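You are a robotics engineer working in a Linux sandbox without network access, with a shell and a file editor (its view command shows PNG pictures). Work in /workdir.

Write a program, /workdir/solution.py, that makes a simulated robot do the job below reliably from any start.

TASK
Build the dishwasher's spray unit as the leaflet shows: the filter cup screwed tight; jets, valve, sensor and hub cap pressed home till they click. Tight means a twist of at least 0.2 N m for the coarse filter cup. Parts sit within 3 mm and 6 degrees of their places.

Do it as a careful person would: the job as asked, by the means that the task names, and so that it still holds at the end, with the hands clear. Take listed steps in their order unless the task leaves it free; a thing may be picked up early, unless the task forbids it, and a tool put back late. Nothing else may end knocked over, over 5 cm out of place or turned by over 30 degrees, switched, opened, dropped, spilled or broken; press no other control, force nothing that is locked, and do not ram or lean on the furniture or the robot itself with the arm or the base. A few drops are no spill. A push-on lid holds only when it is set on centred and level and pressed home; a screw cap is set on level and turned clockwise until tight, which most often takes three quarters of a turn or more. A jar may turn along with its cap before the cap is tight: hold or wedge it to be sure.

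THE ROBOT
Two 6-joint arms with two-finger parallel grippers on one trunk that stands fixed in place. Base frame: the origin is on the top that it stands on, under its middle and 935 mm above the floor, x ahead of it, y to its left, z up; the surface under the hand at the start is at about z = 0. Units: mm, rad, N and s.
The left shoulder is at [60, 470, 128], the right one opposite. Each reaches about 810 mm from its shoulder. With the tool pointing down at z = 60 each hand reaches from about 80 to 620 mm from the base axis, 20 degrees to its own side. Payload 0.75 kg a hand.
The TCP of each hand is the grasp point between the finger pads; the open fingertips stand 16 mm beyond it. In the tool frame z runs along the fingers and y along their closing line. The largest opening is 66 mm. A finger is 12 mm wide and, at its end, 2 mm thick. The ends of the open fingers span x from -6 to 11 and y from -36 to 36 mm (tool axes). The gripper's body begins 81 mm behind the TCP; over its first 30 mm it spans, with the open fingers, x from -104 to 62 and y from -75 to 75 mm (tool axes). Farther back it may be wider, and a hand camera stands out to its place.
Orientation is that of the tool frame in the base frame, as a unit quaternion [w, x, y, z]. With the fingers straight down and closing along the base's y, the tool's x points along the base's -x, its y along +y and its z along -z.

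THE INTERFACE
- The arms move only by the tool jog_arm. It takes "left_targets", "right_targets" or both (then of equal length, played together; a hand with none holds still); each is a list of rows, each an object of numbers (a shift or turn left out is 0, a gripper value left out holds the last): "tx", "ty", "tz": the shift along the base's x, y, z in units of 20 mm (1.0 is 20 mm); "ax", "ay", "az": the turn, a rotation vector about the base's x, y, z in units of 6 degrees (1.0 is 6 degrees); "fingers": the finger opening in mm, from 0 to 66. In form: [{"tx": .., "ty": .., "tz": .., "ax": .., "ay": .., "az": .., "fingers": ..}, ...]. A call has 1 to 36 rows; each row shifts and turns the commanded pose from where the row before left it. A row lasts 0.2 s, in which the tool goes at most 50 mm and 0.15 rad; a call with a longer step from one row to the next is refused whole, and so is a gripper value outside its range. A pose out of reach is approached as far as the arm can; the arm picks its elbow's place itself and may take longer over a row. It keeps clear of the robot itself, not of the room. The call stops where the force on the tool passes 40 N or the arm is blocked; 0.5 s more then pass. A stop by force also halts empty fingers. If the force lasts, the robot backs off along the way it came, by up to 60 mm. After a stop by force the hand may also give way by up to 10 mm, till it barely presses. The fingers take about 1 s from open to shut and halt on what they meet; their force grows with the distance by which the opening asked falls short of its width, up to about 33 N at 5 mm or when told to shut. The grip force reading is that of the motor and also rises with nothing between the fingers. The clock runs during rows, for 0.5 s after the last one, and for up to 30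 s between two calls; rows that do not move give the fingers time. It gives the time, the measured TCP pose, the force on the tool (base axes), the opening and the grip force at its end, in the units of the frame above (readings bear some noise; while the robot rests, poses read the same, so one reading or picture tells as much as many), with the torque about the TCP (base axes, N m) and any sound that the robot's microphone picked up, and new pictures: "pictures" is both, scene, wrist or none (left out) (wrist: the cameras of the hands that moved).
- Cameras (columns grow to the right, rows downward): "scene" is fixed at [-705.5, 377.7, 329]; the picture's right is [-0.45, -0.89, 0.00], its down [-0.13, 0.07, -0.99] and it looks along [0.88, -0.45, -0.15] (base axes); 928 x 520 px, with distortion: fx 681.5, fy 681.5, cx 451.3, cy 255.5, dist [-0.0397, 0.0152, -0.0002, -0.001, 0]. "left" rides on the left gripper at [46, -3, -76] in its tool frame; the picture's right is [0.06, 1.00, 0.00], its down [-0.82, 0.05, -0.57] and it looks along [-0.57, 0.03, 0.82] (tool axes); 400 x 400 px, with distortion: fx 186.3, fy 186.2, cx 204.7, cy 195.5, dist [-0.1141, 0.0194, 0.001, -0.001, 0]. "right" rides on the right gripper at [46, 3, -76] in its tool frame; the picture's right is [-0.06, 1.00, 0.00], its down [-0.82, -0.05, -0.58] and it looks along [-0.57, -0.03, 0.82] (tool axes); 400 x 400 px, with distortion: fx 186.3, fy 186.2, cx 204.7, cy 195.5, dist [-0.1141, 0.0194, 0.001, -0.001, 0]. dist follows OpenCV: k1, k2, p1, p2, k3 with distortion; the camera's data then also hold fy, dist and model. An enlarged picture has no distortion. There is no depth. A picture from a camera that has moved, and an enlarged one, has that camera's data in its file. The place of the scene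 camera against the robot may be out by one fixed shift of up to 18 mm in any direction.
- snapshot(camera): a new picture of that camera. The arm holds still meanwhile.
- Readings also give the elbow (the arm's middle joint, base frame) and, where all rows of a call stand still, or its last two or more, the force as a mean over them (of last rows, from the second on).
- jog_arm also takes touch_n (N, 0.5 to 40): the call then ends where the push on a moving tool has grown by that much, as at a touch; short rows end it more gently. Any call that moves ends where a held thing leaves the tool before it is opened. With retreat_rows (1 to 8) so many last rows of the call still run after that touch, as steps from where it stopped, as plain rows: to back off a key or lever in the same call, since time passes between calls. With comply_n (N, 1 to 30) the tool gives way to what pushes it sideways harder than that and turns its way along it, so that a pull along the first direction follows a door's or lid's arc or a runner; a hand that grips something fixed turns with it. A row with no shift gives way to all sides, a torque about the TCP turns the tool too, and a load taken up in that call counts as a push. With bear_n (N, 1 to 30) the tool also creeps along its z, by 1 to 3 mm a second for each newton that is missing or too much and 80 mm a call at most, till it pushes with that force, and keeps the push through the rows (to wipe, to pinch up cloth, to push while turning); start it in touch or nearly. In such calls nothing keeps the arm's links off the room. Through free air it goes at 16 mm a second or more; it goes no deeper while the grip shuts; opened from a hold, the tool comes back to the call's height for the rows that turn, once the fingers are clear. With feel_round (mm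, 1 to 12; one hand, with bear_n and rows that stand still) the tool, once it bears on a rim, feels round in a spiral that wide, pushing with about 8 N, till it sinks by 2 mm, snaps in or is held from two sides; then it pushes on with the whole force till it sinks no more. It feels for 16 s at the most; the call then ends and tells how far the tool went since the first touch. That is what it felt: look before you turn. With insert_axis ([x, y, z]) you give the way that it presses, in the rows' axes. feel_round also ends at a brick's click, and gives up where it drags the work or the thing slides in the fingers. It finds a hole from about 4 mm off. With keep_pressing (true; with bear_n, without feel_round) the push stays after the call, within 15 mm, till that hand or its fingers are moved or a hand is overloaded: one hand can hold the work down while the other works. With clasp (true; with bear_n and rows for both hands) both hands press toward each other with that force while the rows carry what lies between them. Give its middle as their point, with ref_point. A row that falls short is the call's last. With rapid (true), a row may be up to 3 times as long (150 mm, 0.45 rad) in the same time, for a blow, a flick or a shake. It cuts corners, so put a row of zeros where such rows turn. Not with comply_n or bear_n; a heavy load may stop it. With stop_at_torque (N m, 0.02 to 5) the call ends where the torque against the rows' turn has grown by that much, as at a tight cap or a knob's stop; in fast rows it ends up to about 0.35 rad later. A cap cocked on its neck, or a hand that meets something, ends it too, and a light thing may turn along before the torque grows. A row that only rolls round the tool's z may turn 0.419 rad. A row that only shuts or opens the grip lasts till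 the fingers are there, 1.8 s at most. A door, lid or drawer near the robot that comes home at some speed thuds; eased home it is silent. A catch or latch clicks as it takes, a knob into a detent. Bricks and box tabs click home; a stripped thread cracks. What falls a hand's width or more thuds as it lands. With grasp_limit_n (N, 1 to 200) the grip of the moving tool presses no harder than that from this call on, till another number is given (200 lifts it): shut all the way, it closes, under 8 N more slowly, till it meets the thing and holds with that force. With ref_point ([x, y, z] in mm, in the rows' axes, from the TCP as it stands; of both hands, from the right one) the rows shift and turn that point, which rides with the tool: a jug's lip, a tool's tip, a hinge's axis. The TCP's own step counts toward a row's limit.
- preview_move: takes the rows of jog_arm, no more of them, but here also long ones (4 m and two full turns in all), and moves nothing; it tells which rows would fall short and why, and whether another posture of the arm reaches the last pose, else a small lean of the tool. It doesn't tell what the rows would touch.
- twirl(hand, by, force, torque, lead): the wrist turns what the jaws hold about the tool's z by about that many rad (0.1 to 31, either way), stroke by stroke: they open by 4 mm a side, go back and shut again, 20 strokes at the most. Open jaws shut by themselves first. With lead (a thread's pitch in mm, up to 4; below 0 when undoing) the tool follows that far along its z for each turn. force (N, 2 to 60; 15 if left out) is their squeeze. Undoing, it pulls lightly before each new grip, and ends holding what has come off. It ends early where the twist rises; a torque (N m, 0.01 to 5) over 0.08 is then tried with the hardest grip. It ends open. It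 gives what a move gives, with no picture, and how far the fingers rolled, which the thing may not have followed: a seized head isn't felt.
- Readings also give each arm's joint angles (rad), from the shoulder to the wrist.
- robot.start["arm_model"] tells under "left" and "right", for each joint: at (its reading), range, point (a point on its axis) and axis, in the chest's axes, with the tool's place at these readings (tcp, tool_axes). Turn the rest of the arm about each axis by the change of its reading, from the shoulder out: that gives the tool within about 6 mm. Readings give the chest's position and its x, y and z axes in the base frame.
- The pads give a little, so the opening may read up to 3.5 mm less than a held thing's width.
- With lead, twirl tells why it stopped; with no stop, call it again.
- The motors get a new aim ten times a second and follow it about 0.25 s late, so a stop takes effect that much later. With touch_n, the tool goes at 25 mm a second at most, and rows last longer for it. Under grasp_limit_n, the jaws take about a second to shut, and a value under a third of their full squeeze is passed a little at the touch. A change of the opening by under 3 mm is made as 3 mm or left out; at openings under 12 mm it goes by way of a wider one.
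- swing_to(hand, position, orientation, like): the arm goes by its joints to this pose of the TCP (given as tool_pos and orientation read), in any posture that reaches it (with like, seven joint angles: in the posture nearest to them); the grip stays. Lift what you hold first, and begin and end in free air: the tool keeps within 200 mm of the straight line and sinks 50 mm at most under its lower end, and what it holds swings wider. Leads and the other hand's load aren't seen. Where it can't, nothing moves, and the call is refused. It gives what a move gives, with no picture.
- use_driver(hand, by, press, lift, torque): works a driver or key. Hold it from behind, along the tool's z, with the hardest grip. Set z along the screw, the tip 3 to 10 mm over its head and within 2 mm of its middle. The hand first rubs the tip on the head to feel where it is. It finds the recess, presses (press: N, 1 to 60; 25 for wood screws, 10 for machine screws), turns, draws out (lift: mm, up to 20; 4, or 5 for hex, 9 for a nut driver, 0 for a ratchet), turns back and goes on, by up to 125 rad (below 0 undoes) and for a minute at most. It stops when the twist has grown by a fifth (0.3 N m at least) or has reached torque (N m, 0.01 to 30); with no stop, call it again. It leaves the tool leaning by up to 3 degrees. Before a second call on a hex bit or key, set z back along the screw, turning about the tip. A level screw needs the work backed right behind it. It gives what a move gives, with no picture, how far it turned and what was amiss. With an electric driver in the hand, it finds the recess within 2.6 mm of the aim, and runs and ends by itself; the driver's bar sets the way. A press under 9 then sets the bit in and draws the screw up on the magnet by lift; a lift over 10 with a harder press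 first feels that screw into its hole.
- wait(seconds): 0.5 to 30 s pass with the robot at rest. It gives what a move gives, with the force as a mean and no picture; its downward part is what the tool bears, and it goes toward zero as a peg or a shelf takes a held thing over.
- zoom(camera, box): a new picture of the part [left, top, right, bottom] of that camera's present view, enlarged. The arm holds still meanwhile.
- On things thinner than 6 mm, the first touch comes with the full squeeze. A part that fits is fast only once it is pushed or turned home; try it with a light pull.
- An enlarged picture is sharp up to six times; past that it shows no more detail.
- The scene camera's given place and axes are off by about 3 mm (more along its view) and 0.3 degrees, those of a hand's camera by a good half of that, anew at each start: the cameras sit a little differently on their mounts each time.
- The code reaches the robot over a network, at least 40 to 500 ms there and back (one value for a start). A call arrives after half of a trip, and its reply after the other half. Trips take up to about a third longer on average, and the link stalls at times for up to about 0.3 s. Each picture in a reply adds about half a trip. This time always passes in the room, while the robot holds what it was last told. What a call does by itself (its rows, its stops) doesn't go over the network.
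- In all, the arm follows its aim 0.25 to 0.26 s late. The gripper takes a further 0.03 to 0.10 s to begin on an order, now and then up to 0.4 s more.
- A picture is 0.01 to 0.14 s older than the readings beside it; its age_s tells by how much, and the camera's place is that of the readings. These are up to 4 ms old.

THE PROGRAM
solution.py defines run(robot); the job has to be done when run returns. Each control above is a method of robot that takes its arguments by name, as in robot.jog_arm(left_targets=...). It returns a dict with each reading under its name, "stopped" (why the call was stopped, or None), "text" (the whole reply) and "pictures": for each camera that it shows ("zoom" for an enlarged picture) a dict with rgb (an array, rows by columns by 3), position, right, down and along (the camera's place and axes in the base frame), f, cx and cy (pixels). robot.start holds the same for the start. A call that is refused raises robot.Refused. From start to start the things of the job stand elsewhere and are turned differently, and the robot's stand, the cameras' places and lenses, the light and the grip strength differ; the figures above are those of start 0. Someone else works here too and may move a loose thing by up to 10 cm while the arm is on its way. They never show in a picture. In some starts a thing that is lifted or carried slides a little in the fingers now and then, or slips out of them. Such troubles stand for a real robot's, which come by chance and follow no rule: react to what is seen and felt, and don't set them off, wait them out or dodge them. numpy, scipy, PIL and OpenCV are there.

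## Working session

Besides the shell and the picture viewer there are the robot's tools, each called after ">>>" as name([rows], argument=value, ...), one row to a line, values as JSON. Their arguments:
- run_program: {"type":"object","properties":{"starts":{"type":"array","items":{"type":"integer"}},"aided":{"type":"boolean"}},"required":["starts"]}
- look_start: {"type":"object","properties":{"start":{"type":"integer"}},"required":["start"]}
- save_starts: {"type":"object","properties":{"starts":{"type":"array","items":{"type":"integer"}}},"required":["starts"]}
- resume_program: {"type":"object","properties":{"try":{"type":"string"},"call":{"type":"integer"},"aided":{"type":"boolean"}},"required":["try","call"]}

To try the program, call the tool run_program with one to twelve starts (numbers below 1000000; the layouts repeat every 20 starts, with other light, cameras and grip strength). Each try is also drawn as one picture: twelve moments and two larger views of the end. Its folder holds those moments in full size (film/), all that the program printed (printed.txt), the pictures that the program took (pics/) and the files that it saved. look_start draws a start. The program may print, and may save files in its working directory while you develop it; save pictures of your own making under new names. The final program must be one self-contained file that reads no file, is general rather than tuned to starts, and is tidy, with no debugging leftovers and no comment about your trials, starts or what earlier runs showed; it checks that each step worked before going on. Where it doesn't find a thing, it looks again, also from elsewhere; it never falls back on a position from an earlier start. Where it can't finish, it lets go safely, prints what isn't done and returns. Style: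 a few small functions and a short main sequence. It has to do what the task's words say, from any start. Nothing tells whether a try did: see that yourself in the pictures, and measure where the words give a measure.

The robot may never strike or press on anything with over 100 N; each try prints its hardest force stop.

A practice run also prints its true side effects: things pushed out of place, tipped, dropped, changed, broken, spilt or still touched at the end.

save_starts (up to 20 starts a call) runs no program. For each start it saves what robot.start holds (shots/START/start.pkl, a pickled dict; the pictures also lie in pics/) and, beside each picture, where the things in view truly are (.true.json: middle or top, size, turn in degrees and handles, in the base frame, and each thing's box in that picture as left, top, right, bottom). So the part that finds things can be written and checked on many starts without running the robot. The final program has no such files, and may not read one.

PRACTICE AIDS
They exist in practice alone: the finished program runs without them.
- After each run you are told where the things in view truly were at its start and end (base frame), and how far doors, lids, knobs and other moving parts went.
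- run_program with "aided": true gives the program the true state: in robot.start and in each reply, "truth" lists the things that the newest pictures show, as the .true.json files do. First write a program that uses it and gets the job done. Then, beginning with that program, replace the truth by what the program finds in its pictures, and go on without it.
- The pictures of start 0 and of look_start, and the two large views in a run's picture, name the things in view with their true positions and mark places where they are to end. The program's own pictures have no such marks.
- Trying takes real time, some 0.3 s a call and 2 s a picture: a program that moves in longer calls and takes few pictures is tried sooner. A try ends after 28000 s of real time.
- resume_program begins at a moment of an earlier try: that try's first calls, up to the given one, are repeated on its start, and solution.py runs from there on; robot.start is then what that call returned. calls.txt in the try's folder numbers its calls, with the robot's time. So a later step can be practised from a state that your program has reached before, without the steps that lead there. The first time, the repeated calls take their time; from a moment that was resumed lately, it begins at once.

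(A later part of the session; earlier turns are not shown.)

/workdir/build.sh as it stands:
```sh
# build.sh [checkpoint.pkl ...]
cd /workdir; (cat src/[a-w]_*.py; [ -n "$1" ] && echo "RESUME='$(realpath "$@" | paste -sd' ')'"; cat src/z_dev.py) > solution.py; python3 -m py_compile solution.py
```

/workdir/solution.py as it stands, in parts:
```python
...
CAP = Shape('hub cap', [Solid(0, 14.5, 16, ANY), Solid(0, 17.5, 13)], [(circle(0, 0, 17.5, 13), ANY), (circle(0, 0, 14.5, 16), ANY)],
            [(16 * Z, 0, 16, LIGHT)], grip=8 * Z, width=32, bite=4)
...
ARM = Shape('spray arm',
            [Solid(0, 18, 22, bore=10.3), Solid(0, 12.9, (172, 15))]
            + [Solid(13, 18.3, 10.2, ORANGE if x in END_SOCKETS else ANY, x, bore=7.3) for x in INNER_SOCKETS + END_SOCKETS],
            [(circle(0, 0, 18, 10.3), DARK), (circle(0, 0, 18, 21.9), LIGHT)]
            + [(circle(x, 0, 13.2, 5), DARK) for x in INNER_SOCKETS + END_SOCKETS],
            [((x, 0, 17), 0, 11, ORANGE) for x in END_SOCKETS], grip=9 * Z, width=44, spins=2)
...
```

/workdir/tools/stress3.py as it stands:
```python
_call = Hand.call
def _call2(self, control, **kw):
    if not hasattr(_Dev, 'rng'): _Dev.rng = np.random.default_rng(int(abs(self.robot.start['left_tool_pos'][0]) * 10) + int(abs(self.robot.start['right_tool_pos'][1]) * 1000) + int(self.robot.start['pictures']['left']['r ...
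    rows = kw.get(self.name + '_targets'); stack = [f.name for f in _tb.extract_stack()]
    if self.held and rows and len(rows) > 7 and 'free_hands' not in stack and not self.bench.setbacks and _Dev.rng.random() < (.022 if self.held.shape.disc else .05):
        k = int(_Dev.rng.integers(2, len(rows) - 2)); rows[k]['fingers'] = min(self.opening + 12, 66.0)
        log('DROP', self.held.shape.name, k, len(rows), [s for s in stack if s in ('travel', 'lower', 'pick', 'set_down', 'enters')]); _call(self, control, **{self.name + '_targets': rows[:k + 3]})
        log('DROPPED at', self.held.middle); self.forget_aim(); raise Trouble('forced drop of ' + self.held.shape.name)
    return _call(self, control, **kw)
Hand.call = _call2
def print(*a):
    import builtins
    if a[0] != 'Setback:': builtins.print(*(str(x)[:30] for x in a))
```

```bash
cd /workdir && sed "s/(.022 if self.held.shape.disc else .05)/(.03 if self.held.shape.disc else .22 if self.held.shape in (CAP, ARM) else .015)/" tools/stress3.py > tools/stress4.py && grep -c "CAP, ARM" tools/stress4.py && bash build.sh && cat tools/stress4.py >> solution.py && python3 -m py_compile solution.py
```

```text
1
```

>>> run_program(starts=[120,121,124,126,127,128,129,130,131,132,133,134])

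```text
start 120: the program ran to its end; ended at 2340 s after 1031 calls; force stops 0; side effects: none; picture: runs/045_start120/film.png
truly, at the start (base frame, mm): dishwasher sump middle [300.0, -115.0, 67.0], turned -90.0 degrees; fine filter tube middle [248.0, -315.0, 23.0], turned -54.0 degrees; flat strainer middle [395.0, -461.0, 10.0], turned -94.0 degrees; hub seal middle [365.0, 116.0, 4.0], turned 113.0 degrees; bearing ring middle [234.0, -484.0, 5.0], turned -91.0 degrees; bare spray arm middle [502.0, -277.0, 9.0], turned -89.0 degrees; thrust ring middle [425.0, -157.0, 4.0], turned -156.0 degrees; drain check valve middle [221.0, 86.0, 12.0], turned -88.0 degrees; water sensor middle [265.0, 218.0, 10.0], turned 98.0 degrees; coarse filter cup middle [248.0, -416.0, 26.0], turned -49.0 degrees; wash jet middle [304.0, 330.0, 7.0], turned 71.0 degrees; wash jet middle [366.0, 53.0, 7.0], turned -7.0 degrees; drive jet middle [293.0, 36.0, 7.0], turned -87.0 degrees; wash jet middle [364.0, 199.0, 7.0], turned -37.0 degrees; wash jet middle [262.0, 76.0, 7.0], turned -105.0 degrees; wash jet middle [331.0, 164.0, 7.0], turned 7.0 degrees
truly, at the end (base frame, mm): dishwasher sump middle [299.0, -115.0, 67.0], turned -90.0 degrees; fine filter tube middle [304.0, -172.0, 35.0], turned -54.0 degrees; flat strainer middle [303.0, -132.0, 55.0], turned -90.0 degrees; bare spray arm middle [303.0, -89.0, 109.0], turned -91.0 degrees; thrust ring middle [303.0, -90.0, 122.0], turned -112.0 degrees; drain check valve middle [267.0, -26.0, 58.0], turned -88.0 degrees; water sensor middle [349.0, -26.0, 59.0], turned 164.0 degrees; coarse filter cup middle [303.0, -172.0, 47.0], turned -78.0 degrees; wash jet middle [302.0, -209.0,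 123.0], turned -6.0 degrees; wash jet middle [302.0, -139.0, 123.0], turned 32.0 degrees; wash jet middle [302.0, -174.0, 123.0], turned 177.0 degrees; drive jet middle [301.0, -244.0, 123.0], turned 24.0 degrees; wash jet middle [303.0, -4.0, 122.0], turned 167.0 degrees; wash jet middle [303.0, -39.0, 123.0], turned -165.0 degrees; wash jet middle [304.0, 31.0, 122.0], turned -177.0 degrees; drive jet middle [304.0, 66.0, 122.0], turned 55.0 degrees
truly, parts that move: island plate cabinet top drawer slides from 0 (shut) to 450 (open) mm: 0 at the start, 0 to 0 on the way, 0 at the end; island pot cabinet upper drawer slides from 0 (shut) to 450 (open) mm: 0 at the start, 0 to 0 on the way, 0 at the end
The spray unit is built.

start 121: the program ran to its end; ended at 1791 s after 972 calls; force stops 0; side effects: none; picture: runs/045_start121/film.png
truly, at the start (base frame, mm): dishwasher sump middle [252.0, -54.0, 67.0], turned -178.0 degrees; fine filter tube middle [410.0, -244.0, 23.0], turned -7.0 degrees; flat strainer middle [392.0, -444.0, 10.0], turned -89.0 degrees; hub seal middle [402.0, -65.0, 4.0], turned -161.0 degrees; bearing ring middle [238.0, -473.0, 5.0], turned -75.0 degrees; bare spray arm middle [503.0, -229.0, 9.0], turned -88.0 degrees; thrust ring middle [245.0, -202.0, 4.0], turned -140.0 degrees; drain check valve middle [220.0, 76.0, 12.0], turned -95.0 degrees; water sensor middle [317.0, 127.0, 10.0], turned 142.0 degrees; coarse filter cup middle [259.0, -327.0, 26.0], turned 80.0 degrees; wash jet middle [66.0, 32.0, 7.0], turned -75.0 degrees; wash jet middle [387.0, 63.0, 7.0], turned 77.0 degrees; wash jet middle [182.0, 125.0, 7.0], turned 135.0 degrees; drive jet middle [296.0, 57.0, 7.0], turned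 160.0 degrees; wash jet middle [380.0, 206.0, 7.0], turned -58.0 degrees; wash jet middle [372.0, 148.0, 7.0], turned 143.0 degrees
truly, at the end (base frame, mm): dishwasher sump middle [251.0, -56.0, 67.0], turned -177.0 degrees; fine filter tube middle [195.0, -62.0, 35.0], turned 20.0 degrees; flat strainer middle [234.0, -60.0, 55.0], turned -177.0 degrees; bare spray arm middle [276.0, -58.0, 109.0], turned 3.0 degrees; thrust ring middle [276.0, -58.0, 122.0], turned -114.0 degrees; drain check valve middle [338.0, -19.0, 57.0], turned 88.0 degrees; water sensor middle [342.0, -100.0, 59.0], turned -76.0 degrees; coarse filter cup middle [194.0, -63.0, 47.0], turned 145.0 degrees; wash jet middle [376.0, -317.0, 7.0], turned -150.0 degrees; wash jet middle [151.0, 180.0, 7.0], turned -60.0 degrees; wash jet middle [182.0, 125.0, 7.0], turned 135.0 degrees; drive jet middle [296.0, 57.0, 7.0], turned 160.0 degrees; wash jet middle [287.0, 270.0, 9.0], turned -59.0 degrees; wash jet middle [372.0, 148.0, 7.0], turned 143.0 degrees; wash jet middle [248.0, 360.0, 7.0], turned -115.0 degrees; drive jet middle [244.0, 236.0, 7.0], turned -59.0 degrees
Not done: hub cap, wash jet, wash jet, w

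start 124: the program ran to its end; ended at 3011 s after 1537 calls; force stops 0; side effects: none; picture: runs/045_start124/film.png
truly, at the start (base frame, mm): dishwasher sump middle [274.0, -114.0, 67.0], turned -89.0 degrees; fine filter tube middle [416.0, -303.0, 23.0], turned 115.0 degrees; flat strainer middle [406.0, -478.0, 10.0], turned -80.0 degrees; hub seal middle [336.0, 255.0, 4.0], turned 172.0 degrees; bearing ring middle [235.0, -463.0, 5.0], turned -86.0 degrees; bare spray arm middle [523.0, -258.0, 9.0], turned -91.0 degrees; thrust ring middle [346.0, -311.0, 4.0], turned 73.0 degrees; drain check valve middle [226.0, 105.0, 12.0], turned -76.0 degrees; water sensor middle [352.0, 73.0, 10.0], turned 177.0 degrees; coarse filter cup middle [265.0, -348.0, 26.0], turned 51.0 degrees; wash jet middle [306.0, 66.0, 7.0], turned 115.0 degrees; wash jet middle [275.0, 104.0, 7.0], turned -6.0 degrees; drive jet middle [304.0, 173.0, 7.0], turned 19.0 degrees; wash jet middle [343.0, 163.0, 7.0], turned 65.0 degrees; wash jet middle [457.0, -158.0, 7.0], turned 140.0 degrees; wash jet middle [394.0, 279.0, 7.0], turned -83.0 degrees
truly, at the end (base frame, mm): dishwasher sump middle [273.0, -110.0, 67.0], turned -86.0 degrees; fine filter tube middle [279.0, -167.0, 35.0], turned 142.0 degrees; flat strainer middle [278.0, -128.0, 55.0], turned -87.0 degrees; bare spray arm middle [275.0, -85.0, 109.0], turned -87.0 degrees; thrust ring middle [275.0, -85.0, 122.0], turned 167.0 degrees; drain check valve middle [235.0, -23.0, 57.0], turned -72.0 degrees; water sensor middle [317.0, -18.0, 59.0], turned 175.0 degrees; coarse filter cup middle [280.0, -167.0, 47.0], turned -75.0 degrees; wash jet middle [281.0, -205.0, 123.0],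 turned 40.0 degrees; wash jet middle [272.0, -35.0, 123.0], turned 149.0 degrees; wash jet middle [270.0, 0.0, 123.0], turned -145.0 degrees; drive jet middle [266.0, 70.0, 123.0], turned 165.0 degrees; wash jet middle [268.0, 35.0, 123.0], turned 31.0 degrees; wash jet middle [279.0, -170.0, 123.0], turned -1.0 degrees; wash jet middle [277.0, -135.0, 123.0], turned -162.0 degrees; drive jet middle [283.0, -240.0, 123.0], turned 26.0 degrees
The spray unit is built.

start 126: the program ran to its end; ended at 3098 s after 1773 calls; force stops 0; side effects: none; picture: runs/045_start126/film.png
truly, at the start (base frame, mm): dishwasher sump middle [247.0, -92.0, 67.0], turned 43.0 degrees; fine filter tube middle [334.0, -267.0, 23.0], turned -86.0 degrees; flat strainer middle [385.0, -433.0, 10.0], turned -92.0 degrees; hub seal middle [309.0, 125.0, 4.0], turned 90.0 degrees; bearing ring middle [241.0, -468.0, 5.0], turned -67.0 degrees; bare spray arm middle [492.0, -197.0, 9.0], turned -91.0 degrees; thrust ring middle [429.0, -219.0, 4.0], turned 166.0 degrees; drain check valve middle [223.0, 87.0, 12.0], turned -89.0 degrees; water sensor middle [330.0, 199.0, 10.0], turned -123.0 degrees; coarse filter cup middle [245.0, -375.0, 26.0], turned 112.0 degrees; wash jet middle [307.0, 306.0, 7.0], turned 34.0 degrees; wash jet middle [407.0, 15.0, 7.0], turned 28.0 degrees; wash jet middle [385.0, 104.0, 7.0], turned 6.0 degrees; drive jet middle [263.0, 165.0, 7.0], turned 160.0 degrees; wash jet middle [265.0, 83.0, 7.0], turned 23.0 degrees; wash jet middle [407.0, -59.0, 7.0], turned -6.0 degrees
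truly, at the end (base frame, mm): dishwasher sump middle [251.0, -93.0, 67.0], turned 44.0 degrees; fine filter tube middle [290.0, -51.0, 35.0], turned -67.0 degrees; flat strainer middle [261.0, -78.0, 55.0], turned 44.0 degrees; hub seal middle [231.0, -109.0, 86.0], turned -114.0 degrees; bearing ring middle [231.0, -109.0, 95.0], turned -23.0 degrees; bare spray arm middle [231.0, -108.0, 109.0], turned 44.0 degrees; thrust ring middle [231.0, -108.0, 122.0], turned -178.0 degrees; drain check valve middle [210.0, -179.0, 57.0], turned 45.0 degrees; water sensor middle [153.0, -120.0, 59.0], turned 83.0 degrees; coarse filter cup middle [290.0, -51.0, 47.0], turned -4.0 degrees; wash jet middle [307.0, 306.0, 7.0], turned 34.0 degrees; wash jet middle [435.0, -313.0, 7.0], turned 1.0 degrees; wash jet middle [238.0, 224.0, 7.0], turned -150.0 degrees; drive jet middle [263.0, 165.0, 7.0], turned 160.0 degrees; wash jet middle [265.0, 83.0, 7.0], turned 23.0 degrees; wash jet middle [386.0, -363.0, 7.0], turned -59.0 degrees
Not done: hub cap, wash jet, wash jet, w

start 127: the program ran to its end; ended at 1370 s after 741 calls; force stops 0; side effects: none; picture: runs/045_start127/film.png
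truly, at the start (base frame, mm): dishwasher sump middle [291.0, -112.0, 67.0], turned -89.0 degrees; fine filter tube middle [320.0, -272.0, 23.0], turned 104.0 degrees; flat strainer middle [423.0, -473.0, 10.0], turned -94.0 degrees; hub seal middle [357.0, 60.0, 4.0], turned -21.0 degrees; bearing ring middle [235.0, -466.0, 5.0], turned -100.0 degrees; bare spray arm middle [495.0, -205.0, 9.0], turned -91.0 degrees; thrust ring middle [412.0, -265.0, 4.0], turned -80.0 degrees; drain check valve middle [229.0, 87.0, 12.0], turned -96.0 degrees; water sensor middle [293.0, 100.0, 10.0], turned -64.0 degrees; coarse filter cup middle [226.0, -375.0, 26.0], turned 163.0 degrees; wash jet middle [98.0, -76.0, 7.0], turned 136.0 degrees; wash jet middle [314.0, 249.0, 7.0], turned -175.0 degrees; wash jet middle [299.0, 57.0, 7.0], turned 162.0 degrees; drive jet middle [379.0, 144.0, 7.0], turned -127.0 degrees; wash jet middle [322.0, 207.0, 7.0], turned -61.0 degrees; wash jet middle [324.0, 154.0, 7.0], turned 90.0 degrees
truly, at the end (base frame, mm): dishwasher sump middle [290.0, -113.0, 67.0], turned -90.0 degrees; fine filter tube middle [294.0, -169.0, 35.0], turned 109.0 degrees; flat strainer middle [294.0, -130.0, 55.0], turned -90.0 degrees; hub seal middle [293.0, -88.0, 86.0], turned -66.0 degrees; bearing ring middle [294.0, -87.0, 95.0], turned 36.0 degrees; bare spray arm middle [427.0, -148.0, 40.0], turned -45.0 degrees; thrust ring middle [412.0, -265.0, 4.0], turned -80.0 degrees; drain check valve middle [257.0, -24.0, 57.0], turned -96.0 degrees; water sensor middle [339.0, -23.0, 59.0], turned 156.0 degrees; coarse filter cup middle [294.0, -170.0, 47.0], turned 60.0 degrees; wash jet middle [98.0, -76.0, 7.0], turned 136.0 degrees; wash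 jet middle [314.0, 249.0, 7.0], turned -175.0 degrees; wash jet middle [201.0, 224.0, 7.0], turned 179.0 degrees; drive jet middle [249.0, 178.0, 7.0], turned -60.0 degrees; wash jet middle [322.0, 207.0, 7.0], turned -61.0 degrees; wash jet middle [324.0, 154.0, 7.0], turned 90.0 degrees
Not done: spray arm, thrust ring, hub ca

start 128: the program ran to its end; ended at 2592 s after 1566 calls; force stops 0; side effects: none; picture: runs/045_start128/film.png
truly, at the start (base frame, mm): dishwasher sump middle [248.0, -79.0, 67.0], turned -104.0 degrees; fine filter tube middle [326.0, -269.0, 23.0], turned 126.0 degrees; flat strainer middle [373.0, -462.0, 10.0], turned -73.0 degrees; hub seal middle [402.0, 327.0, 4.0], turned 49.0 degrees; bearing ring middle [233.0, -489.0, 5.0], turned -140.0 degrees; bare spray arm middle [493.0, -230.0, 9.0], turned -91.0 degrees; thrust ring middle [413.0, -248.0, 4.0], turned -33.0 degrees; drain check valve middle [222.0, 78.0, 12.0], turned -98.0 degrees; water sensor middle [283.0, 224.0, 10.0], turned 104.0 degrees; coarse filter cup middle [266.0, -275.0, 26.0], turned -13.0 degrees; wash jet middle [297.0, 299.0, 7.0], turned 137.0 degrees; wash jet middle [362.0, 147.0, 7.0], turned 26.0 degrees; drive jet middle [266.0, 132.0, 7.0], turned 163.0 degrees; wash jet middle [379.0, 9.0, 7.0], turned 151.0 degrees; wash jet middle [391.0, 244.0, 7.0], turned -144.0 degrees; wash jet middle [408.0, -147.0, 7.0], turned -33.0 degrees
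truly, at the end (base frame, mm): dishwasher sump middle [248.0, -80.0, 67.0], turned -104.0 degrees; fine filter tube middle [238.0, -136.0, 35.0], turned 131.0 degrees; flat strainer middle [248.0, -98.0, 55.0], turned -104.0 degrees; hub seal middle [257.0, -57.0, 86.0], turned -74.0 degrees; bearing ring middle [257.0, -57.0, 95.0], turned -42.0 degrees; bare spray arm middle [257.0, -57.0, 109.0], turned -104.0 degrees; thrust ring middle [257.0, -56.0, 122.0], turned -2.0 degrees; drain check valve middle [238.0, 14.0, 57.0], turned -45.0 degrees; water sensor middle [317.0, -5.0, 59.0], turned 77.0 degrees; coarse filter cup middle [237.0, -136.0, 47.0], turned 27.0 degrees; wash jet middle [340.0, -374.0, 7.0], turned 3.0 degrees; wash jet middle [297.0, 299.0, 7.0], turned 137.0 degrees; wash jet middle [155.0, 179.0, 7.0], turned 30.0 degrees; drive jet middle [266.0, 132.0, 7.0], turned 163.0 degrees; wash jet middle [327.0, -360.0, 7.0], turned -60.0 degrees; wash jet middle [391.0, 244.0, 7.0], turned -144.0 degrees
Not done: hub cap, wash jet, wash jet, w

start 129: the program ran to its end; ended at 970 s after 532 calls; force stops 0; side effects: none; picture: runs/045_start129/film.png
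truly, at the start (base frame, mm): dishwasher sump middle [261.0, -129.0, 67.0], turned -170.0 degrees; fine filter tube middle [381.0, -303.0, 23.0], turned 126.0 degrees; flat strainer middle [391.0, -450.0, 10.0], turned -85.0 degrees; hub seal middle [246.0, 265.0, 4.0], turned -94.0 degrees; bearing ring middle [239.0, -456.0, 5.0], turned -92.0 degrees; bare spray arm middle [508.0, -216.0, 9.0], turned -85.0 degrees; thrust ring middle [434.0, -175.0, 4.0], turned -50.0 degrees; drain check valve middle [226.0, 42.0, 12.0], turned -72.0 degrees; water sensor middle [308.0, 33.0, 10.0], turned -63.0 degrees; coarse filter cup middle [258.0, -392.0, 35.0], turned -90.0 degrees; wash jet middle [412.0, -115.0, 7.0], turned -153.0 degrees; wash jet middle [334.0, 157.0, 7.0], turned 23.0 degrees; wash jet middle [290.0, 333.0, 7.0], turned 113.0 degrees; drive jet middle [375.0, 0.0, 7.0], turned -176.0 degrees; wash jet middle [363.0, 48.0, 7.0], turned 51.0 degrees; wash jet middle [232.0, 115.0, 7.0], turned 68.0 degrees
truly, at the end (base frame, mm): dishwasher sump middle [261.0, -129.0, 67.0], turned -169.0 degrees; fine filter tube middle [202.0, -148.0, 60.0], turned 156.0 degrees; flat strainer middle [391.0, -450.0, 10.0], turned -85.0 degrees; hub seal middle [246.0, 265.0, 4.0], turned -94.0 degrees; bearing ring middle [239.0, -456.0, 5.0], turned -92.0 degrees; bare spray arm middle [508.0, -216.0, 9.0], turned -85.0 degrees; thrust ring middle [434.0, -175.0, 4.0], turned -50.0 degrees; drain check valve middle [343.0, -81.0, 57.0], turned -99.0 degrees; water sensor middle [358.0, -161.0, 59.0], turned -173.0 degrees; coarse filter cup middle [258.0, -392.0, 35.0], turned -90.0 degrees; wash jet middle [412.0, -115.0, 7.0], turned -153.0 degrees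; wash jet middle [334.0, 157.0, 7.0], turned 23.0 degrees; wash jet middle [290.0, 333.0, 7.0], turned 113.0 degrees; drive jet middle [375.0, 0.0, 7.0], turned -176.0 degrees; wash jet middle [363.0, 48.0, 7.0], turned 51.0 degrees; wash jet middle [232.0, 115.0, 7.0], turned 68.0 degrees
Not done: filter tube, strainer, filter

start 130: the program ran to its end; ended at 2721 s after 1336 calls; force stops 2, the hardest at 47 N; side effects: none; picture: runs/045_start130/film.png
truly, at the start (base frame, mm): dishwasher sump middle [247.0, -134.0, 67.0], turned 3.0 degrees; fine filter tube middle [332.0, -273.0, 23.0], turned -89.0 degrees; flat strainer middle [376.0, -434.0, 10.0], turned -96.0 degrees; hub seal middle [244.0, 228.0, 4.0], turned 147.0 degrees; bearing ring middle [257.0, -452.0, 5.0], turned -99.0 degrees; bare spray arm middle [505.0, -312.0, 9.0], turned -90.0 degrees; thrust ring middle [444.0, -134.0, 4.0], turned 55.0 degrees; drain check valve middle [228.0, 75.0, 12.0], turned -90.0 degrees; water sensor middle [334.0, 103.0, 10.0], turned 48.0 degrees; coarse filter cup middle [241.0, -336.0, 26.0], turned -127.0 degrees; wash jet middle [166.0, 17.0, 7.0], turned 42.0 degrees; wash jet middle [288.0, -23.0, 7.0], turned 10.0 degrees; drive jet middle [349.0, 184.0, 7.0], turned -124.0 degrees; wash jet middle [247.0, 33.0, 7.0], turned 80.0 degrees; wash jet middle [321.0, 19.0, 7.0], turned -59.0 degrees; wash jet middle [431.0, -68.0, 7.0], turned -169.0 degrees
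truly, at the end (base frame, mm): dishwasher sump middle [246.0, -136.0, 67.0], turned 3.0 degrees; fine filter tube middle [304.0, -129.0, 35.0], turned -107.0 degrees; flat strainer middle [264.0, -130.0, 55.0], turned 3.0 degrees; bare spray arm middle [221.0, -134.0, 109.0], turned -177.0 degrees; thrust ring middle [221.0, -133.0, 122.0], turned 173.0 degrees; coarse filter cup middle [303.0, -129.0, 47.0], turned -30.0 degrees; wash jet middle [171.0, -137.0, 123.0], turned 76.0 degrees; drive jet middle [67.0, -143.0, 123.0], turned 105.0 degrees; wash jet middle [271.0, -131.0, 123.0], turned 10.0 degrees; hub cap middle [221.0, -133.0, 135.0], turned 1.0 degrees; spray unit leaflet middle [664.0, -329.0, 133.0], turned -90.0 degrees; dish rack middle [600.0, 200.0, 62.0], turned 90.0 degrees
truly, parts that move: island plate cabinet top drawer slides from 0 (shut) to 450 (open) mm: 0 at the start, 0 to 0 on the way, 0 at the end; island pot cabinet upper drawer slides from 0 (shut) to 450 (open) mm: 0 at the start, 0 to 0 on the way, 0 at the end
The spray unit is built.

start 131: the program ran to its end; ended at 2515 s after 1119 calls; force stops 0; side effects: none; picture: runs/045_start131/film.png
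truly, at the start (base frame, mm): dishwasher sump middle [286.0, -87.0, 67.0], turned -89.0 degrees; fine filter tube middle [243.0, -330.0, 23.0], turned -77.0 degrees; flat strainer middle [409.0, -468.0, 10.0], turned -93.0 degrees; hub seal middle [369.0, 95.0, 4.0], turned -164.0 degrees; bearing ring middle [284.0, -246.0, 5.0], turned -176.0 degrees; bare spray arm middle [537.0, -245.0, 9.0], turned -91.0 degrees; thrust ring middle [431.0, -199.0, 4.0], turned -105.0 degrees; drain check valve middle [221.0, 74.0, 12.0], turned -70.0 degrees; water sensor middle [352.0, 220.0, 10.0], turned 59.0 degrees; coarse filter cup middle [213.0, -428.0, 26.0], turned -157.0 degrees; wash jet middle [262.0, 153.0, 7.0], turned 74.0 degrees; wash jet middle [110.0, 86.0, 7.0], turned -134.0 degrees; drive jet middle [268.0, 58.0, 7.0], turned 71.0 degrees; wash jet middle [398.0, 197.0, 7.0], turned -132.0 degrees; wash jet middle [267.0, 349.0, 7.0], turned -53.0 degrees; wash jet middle [463.0, -50.0, 7.0], turned 132.0 degrees
truly, at the end (base frame, mm): dishwasher sump middle [286.0, -87.0, 67.0], turned -89.0 degrees; fine filter tube middle [290.0, -143.0, 35.0], turned -76.0 degrees; flat strainer middle [291.0, -103.0, 55.0], turned -89.0 degrees; hub seal middle [288.0, -62.0, 86.0], turned 106.0 degrees; bearing ring middle [289.0, -62.0, 95.0], turned -174.0 degrees; bare spray arm middle [289.0, -61.0, 109.0], turned -87.0 degrees; thrust ring middle [289.0, -61.0, 122.0], turned -78.0 degrees; drain check valve middle [252.0, 2.0, 57.0], turned -69.0 degrees; water sensor middle [334.0, 3.0, 59.0], turned 145.0 degrees; coarse filter cup middle [290.0, -144.0, 47.0], turned 11.0 degrees; wash jet middle [295.0, -181.0, 122.0], turned -8.0 degrees;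 wash jet middle [285.0, 24.0, 123.0], turned 67.0 degrees; wash jet middle [286.0, -11.0, 123.0], turned -172.0 degrees; drive jet middle [297.0, -216.0, 122.0], turned -5.0 degrees; wash jet middle [283.0, 59.0, 123.0], turned -167.0 degrees; wash jet middle [291.0, -111.0, 122.0], turned 166.0 degrees
The spray unit is built.

start 132: the program ran to its end; ended at 2104 s after 1155 calls; force stops 0; side effects: none; picture: runs/045_start132/film.png
truly, at the start (base frame, mm): dishwasher sump middle [257.0, -124.0, 67.0], turned -100.0 degrees; fine filter tube middle [255.0, -413.0, 23.0], turned 79.0 degrees; flat strainer middle [399.0, -454.0, 10.0], turned -90.0 degrees; hub seal middle [291.0, 63.0, 4.0], turned -7.0 degrees; bearing ring middle [238.0, -319.0, 5.0], turned 82.0 degrees; bare spray arm middle [509.0, -251.0, 9.0], turned -91.0 degrees; thrust ring middle [327.0, -284.0, 4.0], turned 15.0 degrees; drain check valve middle [228.0, 58.0, 12.0], turned -88.0 degrees; water sensor middle [387.0, 321.0, 10.0], turned 169.0 degrees; coarse filter cup middle [392.0, -316.0, 26.0], turned -158.0 degrees; wash jet middle [362.0, 67.0, 7.0], turned 24.0 degrees; wash jet middle [400.0, 259.0, 7.0], turned -55.0 degrees; wash jet middle [168.0, 188.0, 7.0], turned 149.0 degrees; drive jet middle [410.0, -155.0, 7.0], turned 65.0 degrees; wash jet middle [242.0, 222.0, 7.0], turned 22.0 degrees; wash jet middle [249.0, 334.0, 7.0], turned 140.0 degrees
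truly, at the end (base frame, mm): dishwasher sump middle [257.0, -124.0, 67.0], turned -100.0 degrees; fine filter tube middle [251.0, -180.0, 35.0], turned 115.0 degrees; flat strainer middle [259.0, -140.0, 55.0], turned -100.0 degrees; bare spray arm middle [265.0, -99.0, 109.0], turned -99.0 degrees; thrust ring middle [265.0, -100.0, 122.0], turned 95.0 degrees; drain check valve middle [241.0, -30.0, 57.0], turned -97.0 degrees; water sensor middle [322.0, -45.0, 59.0], turned -36.0 degrees; coarse filter cup middle [251.0, -180.0, 47.0], turned -85.0 degrees; wash jet middle [251.0, -183.0, 123.0], turned -20.0 degrees; wash jet middle [280.0, -15.0, 142.0], turned -132.0 degrees; wash jet middle [279.0, -16.0, 123.0], turned -176.0 degrees; drive jet middle [410.0, -155.0, 7.0], turned 65.0 degrees; wash jet middle [274.0, -50.0, 123.0], turned 60.0 degrees; wash jet middle [246.0, -218.0, 123.0], turned -40.0 degrees; wash jet middle [285.0, 19.0, 123.0], turned 59.0 degrees; drive jet middle [291.0, 175.0, 7.0], turned -30.0 degrees
Not done: wash jet, drive jet, drive jet

start 133: the program ran to its end; ended at 3283 s after 1586 calls; force stops 0; side effects: none; picture: runs/045_start133/film.png
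truly, at the start (base frame, mm): dishwasher sump middle [298.0, -117.0, 67.0], turned -97.0 degrees; fine filter tube middle [233.0, -290.0, 23.0], turned 150.0 degrees; flat strainer middle [407.0, -442.0, 10.0], turned -82.0 degrees; hub seal middle [325.0, 39.0, 4.0], turned 45.0 degrees; bearing ring middle [233.0, -480.0, 5.0], turned -90.0 degrees; bare spray arm middle [517.0, -229.0, 9.0], turned -91.0 degrees; thrust ring middle [344.0, -277.0, 4.0], turned -100.0 degrees; drain check valve middle [224.0, 72.0, 12.0], turned -87.0 degrees; water sensor middle [276.0, 208.0, 10.0], turned -156.0 degrees; coarse filter cup middle [292.0, -414.0, 35.0], turned -89.0 degrees; wash jet middle [369.0, 160.0, 7.0], turned -110.0 degrees; wash jet middle [318.0, 230.0, 7.0], turned -116.0 degrees; wash jet middle [136.0, 198.0, 7.0], turned -122.0 degrees; drive jet middle [304.0, 132.0, 7.0], turned 108.0 degrees; wash jet middle [278.0, 56.0, 7.0], turned 91.0 degrees; wash jet middle [330.0, 92.0, 7.0], turned 58.0 degrees
truly, at the end (base frame, mm): dishwasher sump middle [296.0, -119.0, 67.0], turned -98.0 degrees; fine filter tube middle [291.0, -176.0, 35.0], turned 164.0 degrees; flat strainer middle [298.0, -136.0, 55.0], turned -99.0 degrees; hub seal middle [303.0, -95.0, 86.0], turned 36.0 degrees; bearing ring middle [303.0, -95.0, 95.0], turned 36.0 degrees; bare spray arm middle [303.0, -94.0, 109.0], turned -98.0 degrees; thrust ring middle [303.0, -94.0, 122.0], turned 70.0 degrees; drain check valve middle [277.0, -26.0, 57.0], turned -97.0 degrees; water sensor middle [358.0, -38.0, 59.0], turned 157.0 degrees; coarse filter cup middle [291.0, -176.0, 47.0], turned -53.0 degrees; wash jet middle [291.0, -178.0, 123.0], turned 140.0 degrees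; wash jet middle [321.0, 24.0, 123.0], turned 172.0 degrees; wash jet middle [316.0, -10.0, 123.0], turned 171.0 degrees; drive jet middle [326.0, 59.0, 123.0], turned 159.0 degrees; wash jet middle [286.0, -213.0, 123.0], turned 49.0 degrees; wash jet middle [296.0, -144.0, 123.0], turned 160.0 degrees
The spray unit is built.

start 134: the program ran to its end; ended at 3120 s after 1539 calls; force stops 0; side effects: none; picture: runs/045_start134/film.png
truly, at the start (base frame, mm): dishwasher sump middle [235.0, -102.0, 67.0], turned 93.0 degrees; fine filter tube middle [269.0, -285.0, 23.0], turned 13.0 degrees; flat strainer middle [389.0, -432.0, 10.0], turned -87.0 degrees; hub seal middle [397.0, 242.0, 4.0], turned 39.0 degrees; bearing ring middle [233.0, -480.0, 5.0], turned -90.0 degrees; bare spray arm middle [498.0, -208.0, 9.0], turned -87.0 degrees; thrust ring middle [284.0, -476.0, 4.0], turned 158.0 degrees; drain check valve middle [229.0, 108.0, 12.0], turned -63.0 degrees; water sensor middle [386.0, -248.0, 10.0], turned 165.0 degrees; coarse filter cup middle [255.0, -369.0, 35.0], turned -112.0 degrees; wash jet middle [320.0, 50.0, 7.0], turned -141.0 degrees; wash jet middle [353.0, 89.0, 7.0], turned 176.0 degrees; wash jet middle [173.0, 40.0, 7.0], turned 136.0 degrees; drive jet middle [328.0, 233.0, 7.0], turned -51.0 degrees; wash jet middle [364.0, 149.0, 7.0], turned -89.0 degrees; wash jet middle [376.0, -30.0, 7.0], turned -32.0 degrees
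truly, at the end (base frame, mm): dishwasher sump middle [235.0, -102.0, 67.0], turned 93.0 degrees; fine filter tube middle [228.0, -45.0, 35.0], turned 37.0 degrees; flat strainer middle [230.0, -84.0, 55.0], turned 93.0 degrees; hub seal middle [232.0, -128.0, 86.0], turned -72.0 degrees; bearing ring middle [233.0, -127.0, 95.0], turned -20.0 degrees; bare spray arm middle [233.0, -127.0, 109.0], turned -87.0 degrees; thrust ring middle [233.0, -127.0, 122.0], turned -132.0 degrees; drain check valve middle [272.0, -189.0, 57.0], turned -80.0 degrees; water sensor middle [190.0, -194.0, 59.0], turned 142.0 degrees; coarse filter cup middle [228.0, -45.0, 47.0], turned -81.0 degrees; wash jet middle [320.0, 50.0, 7.0], turned -141.0 degrees; wash jet middle [353.0, 89.0, 7.0], turned 176.0 degrees; wash jet middle [173.0, 40.0, 7.0], turned 136.0 degrees; drive jet middle [328.0, 233.0, 7.0], turned -51.0 degrees; wash jet middle [200.0, 181.0, 7.0], turned -59.0 degrees; wash jet middle [376.0, -30.0, 7.0], turned -32.0 degrees
Not done: hub cap, wash jet, wash jet, w
```

```bash
cd /workdir; for d in runs/045*; do echo "# ${d##*_} $(grep -E "DROP" $d/log.txt | tr -s ' ' | sed -E 's/^ ?([0-9]+) [0-9.]+ DROP /\1 /; s/^ ?[0-9]+ [0-9.]+ DROPPED at//; s/ [0-9]+ [0-9]+ \[.*//' | paste -sd' ')"; grep -E "TROUBLE|pop" $d/log.txt | grep -v forced | tr -s ' ' | sed -E 's/^ ?([0-9]+) [0-9.]+ (TROUBLE )?/\1 /' | cut -c1-60 | awk '{k=$0; sub(/^[0-9]+ /,"",k); if (k==p) printf ",%s",$1; else printf "; %s",$0; p=k}'; echo; done
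```

```text
# start120 640 wash jet  [197.9 92.5 38.1] 826 wash jet  [ 294.4 -137.8 157.3] 916 drive jet  [ 380.1 -314.7 6.6]

# start121 176 filter tube  [197.1 -59.2 62.6] 499 spray arm  [ 506.3 -228.8 41. ] 700 hub cap  [275.7 -56.1 173.2]
; 215 no way to take the filter tube to its place,251; 541 the left hand did not arrive,582; 739 no way to take the hub cap to its place,775,816,852,888,929,965
# start124 596 hub cap  [ 300.9 -465.5 39. ] 757 wash jet  [343.6 166. 37.7] 888 wash jet  [268. 2. 126.5] 1394 drive jet  [302.4 175.8 37. ]
; 72 the sump is not seen well enough; 1009 the wash jet is not as it was in the fingers; 1235 the wash jet is not to be found,1271,1310
# start126 312 strainer  [ 229.5 -107.6 62.6] 609 spray arm  [ 488.8 -201.3 39.3] 707 hub cap  [ 333.5 -156.9 134.4]
; 74 the sump is not seen well enough; 354 the strainer is not where it was; 851 the hub cap does not get to its place,1000,1152,1299,1454,1611,1761
# start127 85 sensor  [155. 136.2 9.1] 449 spray arm  [ 403.9 -129.5 166.7]
; 488 the spray arm is not to be found,529,570,611,652,693,734
# start128 430 wash jet  [ 335.3 -314.2 6.5] 535 hub cap  [280.3 -87.2 165. ]
; 679 the hub cap does not get to its place,825,973,1122,1260,1405,1554
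# start129 154 valve  [343.8 -79.2 68.4] 255 filter tube  [ 205.2 -140.8 99. ]
; 74 the sensor is not where it was; 294 the filter tube is not to be found; 335 no way to take the filter tube to its place,376,412,448,489,525
# start130 431 spray arm  [ 221.2 -131.8 147.8] 641 wash jet  [ 99.1 -136.6 122.4]
; 133 the filter tube is not where it was; 470 the spray arm is not to be found; 828 no clear way for the left hand; 919 the wash jet is not to be found,955; 1085 stopped in row 7 (left hand): the force on the tool pas; 1091 the left hand did not arrive; 1130 stopped in row 25 (left hand): the force on the tool pa; 1179 the left hand did not arrive; 1250 the spray arm is not where it was
# start131 87 sensor  [200.3 135.1 9. ] 474 wash jet  [ 424.7 -316.1 11.7] 602 hub cap  [ 371.4 -197.9 135.2] 767 wash jet  [263.5 157.5 36.8]
; 213 the strainer is not where it was
# start132 406 wash jet  [401.2 261.3 37.1] 607 wash jet  [282.6 -14.6 132. ]
; 72 the sensor is not where it was; 862 the wash jet is not to be found,898,940,982,1023,1064,1106,1148
# start133 88 sensor  [358. -38.8 71.2] 452 drive jet  [290.3 179.5 11.5] 590 hub cap  [301.8 -96.2 146.3] 711 wash jet  [ 474.4 -358.4 38. ] 898 wash jet  [ 289.2 -180.9 157.5] 1046 wash jet  [ 295.6 -144.5 131.9] 1493 drive jet  [154.9 134.7 12.1]
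; 158 the valve is not where it was; 629 the hub cap is not to be found; 1119 the wash jet is not to be found,1155,1195; 1258 the wash jet is not home; 1312 the wash jet does not click
# start134 107 valve  [232.5 107.4 45.5] 504 hub cap  [ 259.4 -145.6 162.2]
; 645 the hub cap does not get to its place,788,938,1086,1230,1377,1527
```

```bash
cd /workdir; ls; wc -l src/*; cat final.sh; cat build.sh; ls runs | tail -30
```

```text
__pycache__
build.sh
final.sh
lg
old
pics
rg
runs
shots
smoke
solution.py
src
start0
tmp
tools
trb
  127 src/a_geom.py
  204 src/b_shape.py
  141 src/c_vision.py
  215 src/d_hand.py
  178 src/e_room.py
  157 src/f_find.py
  190 src/g_survey.py
  149 src/h_plan.py
  405 src/i_work.py
  104 src/j_main.py
   88 src/z_dev.py
 1958 total
# final.sh : the clean file
cd /workdir; cat src/[a-w]_*.py | grep -vE '^\s*log\(' > solution.py; python3 -m py_compile solution.py && ! grep -nE '[^.]\blog\(|g6\(|checkpoint|draw_map' solution.py; wc -l solution.py
# build.sh [checkpoint.pkl ...]
cd /workdir; (cat src/[a-w]_*.py; [ -n "$1" ] && echo "RESUME='$(realpath "$@" | paste -sd' ')'"; cat src/z_dev.py) > solution.py; python3 -m py_compile solution.py
041_start108
041_start109
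041_start110
041_start115
042_start108
043_start110
044_start111
044_start112
044_start113
044_start114
044_start116
044_start117
044_start118
044_start119
044_start122
044_start123
044_start125
044_start135
045_start120
045_start121
045_start124
045_start126
045_start127
045_start128
045_start129
045_start130
045_start131
045_start132
045_start133
045_start134
```

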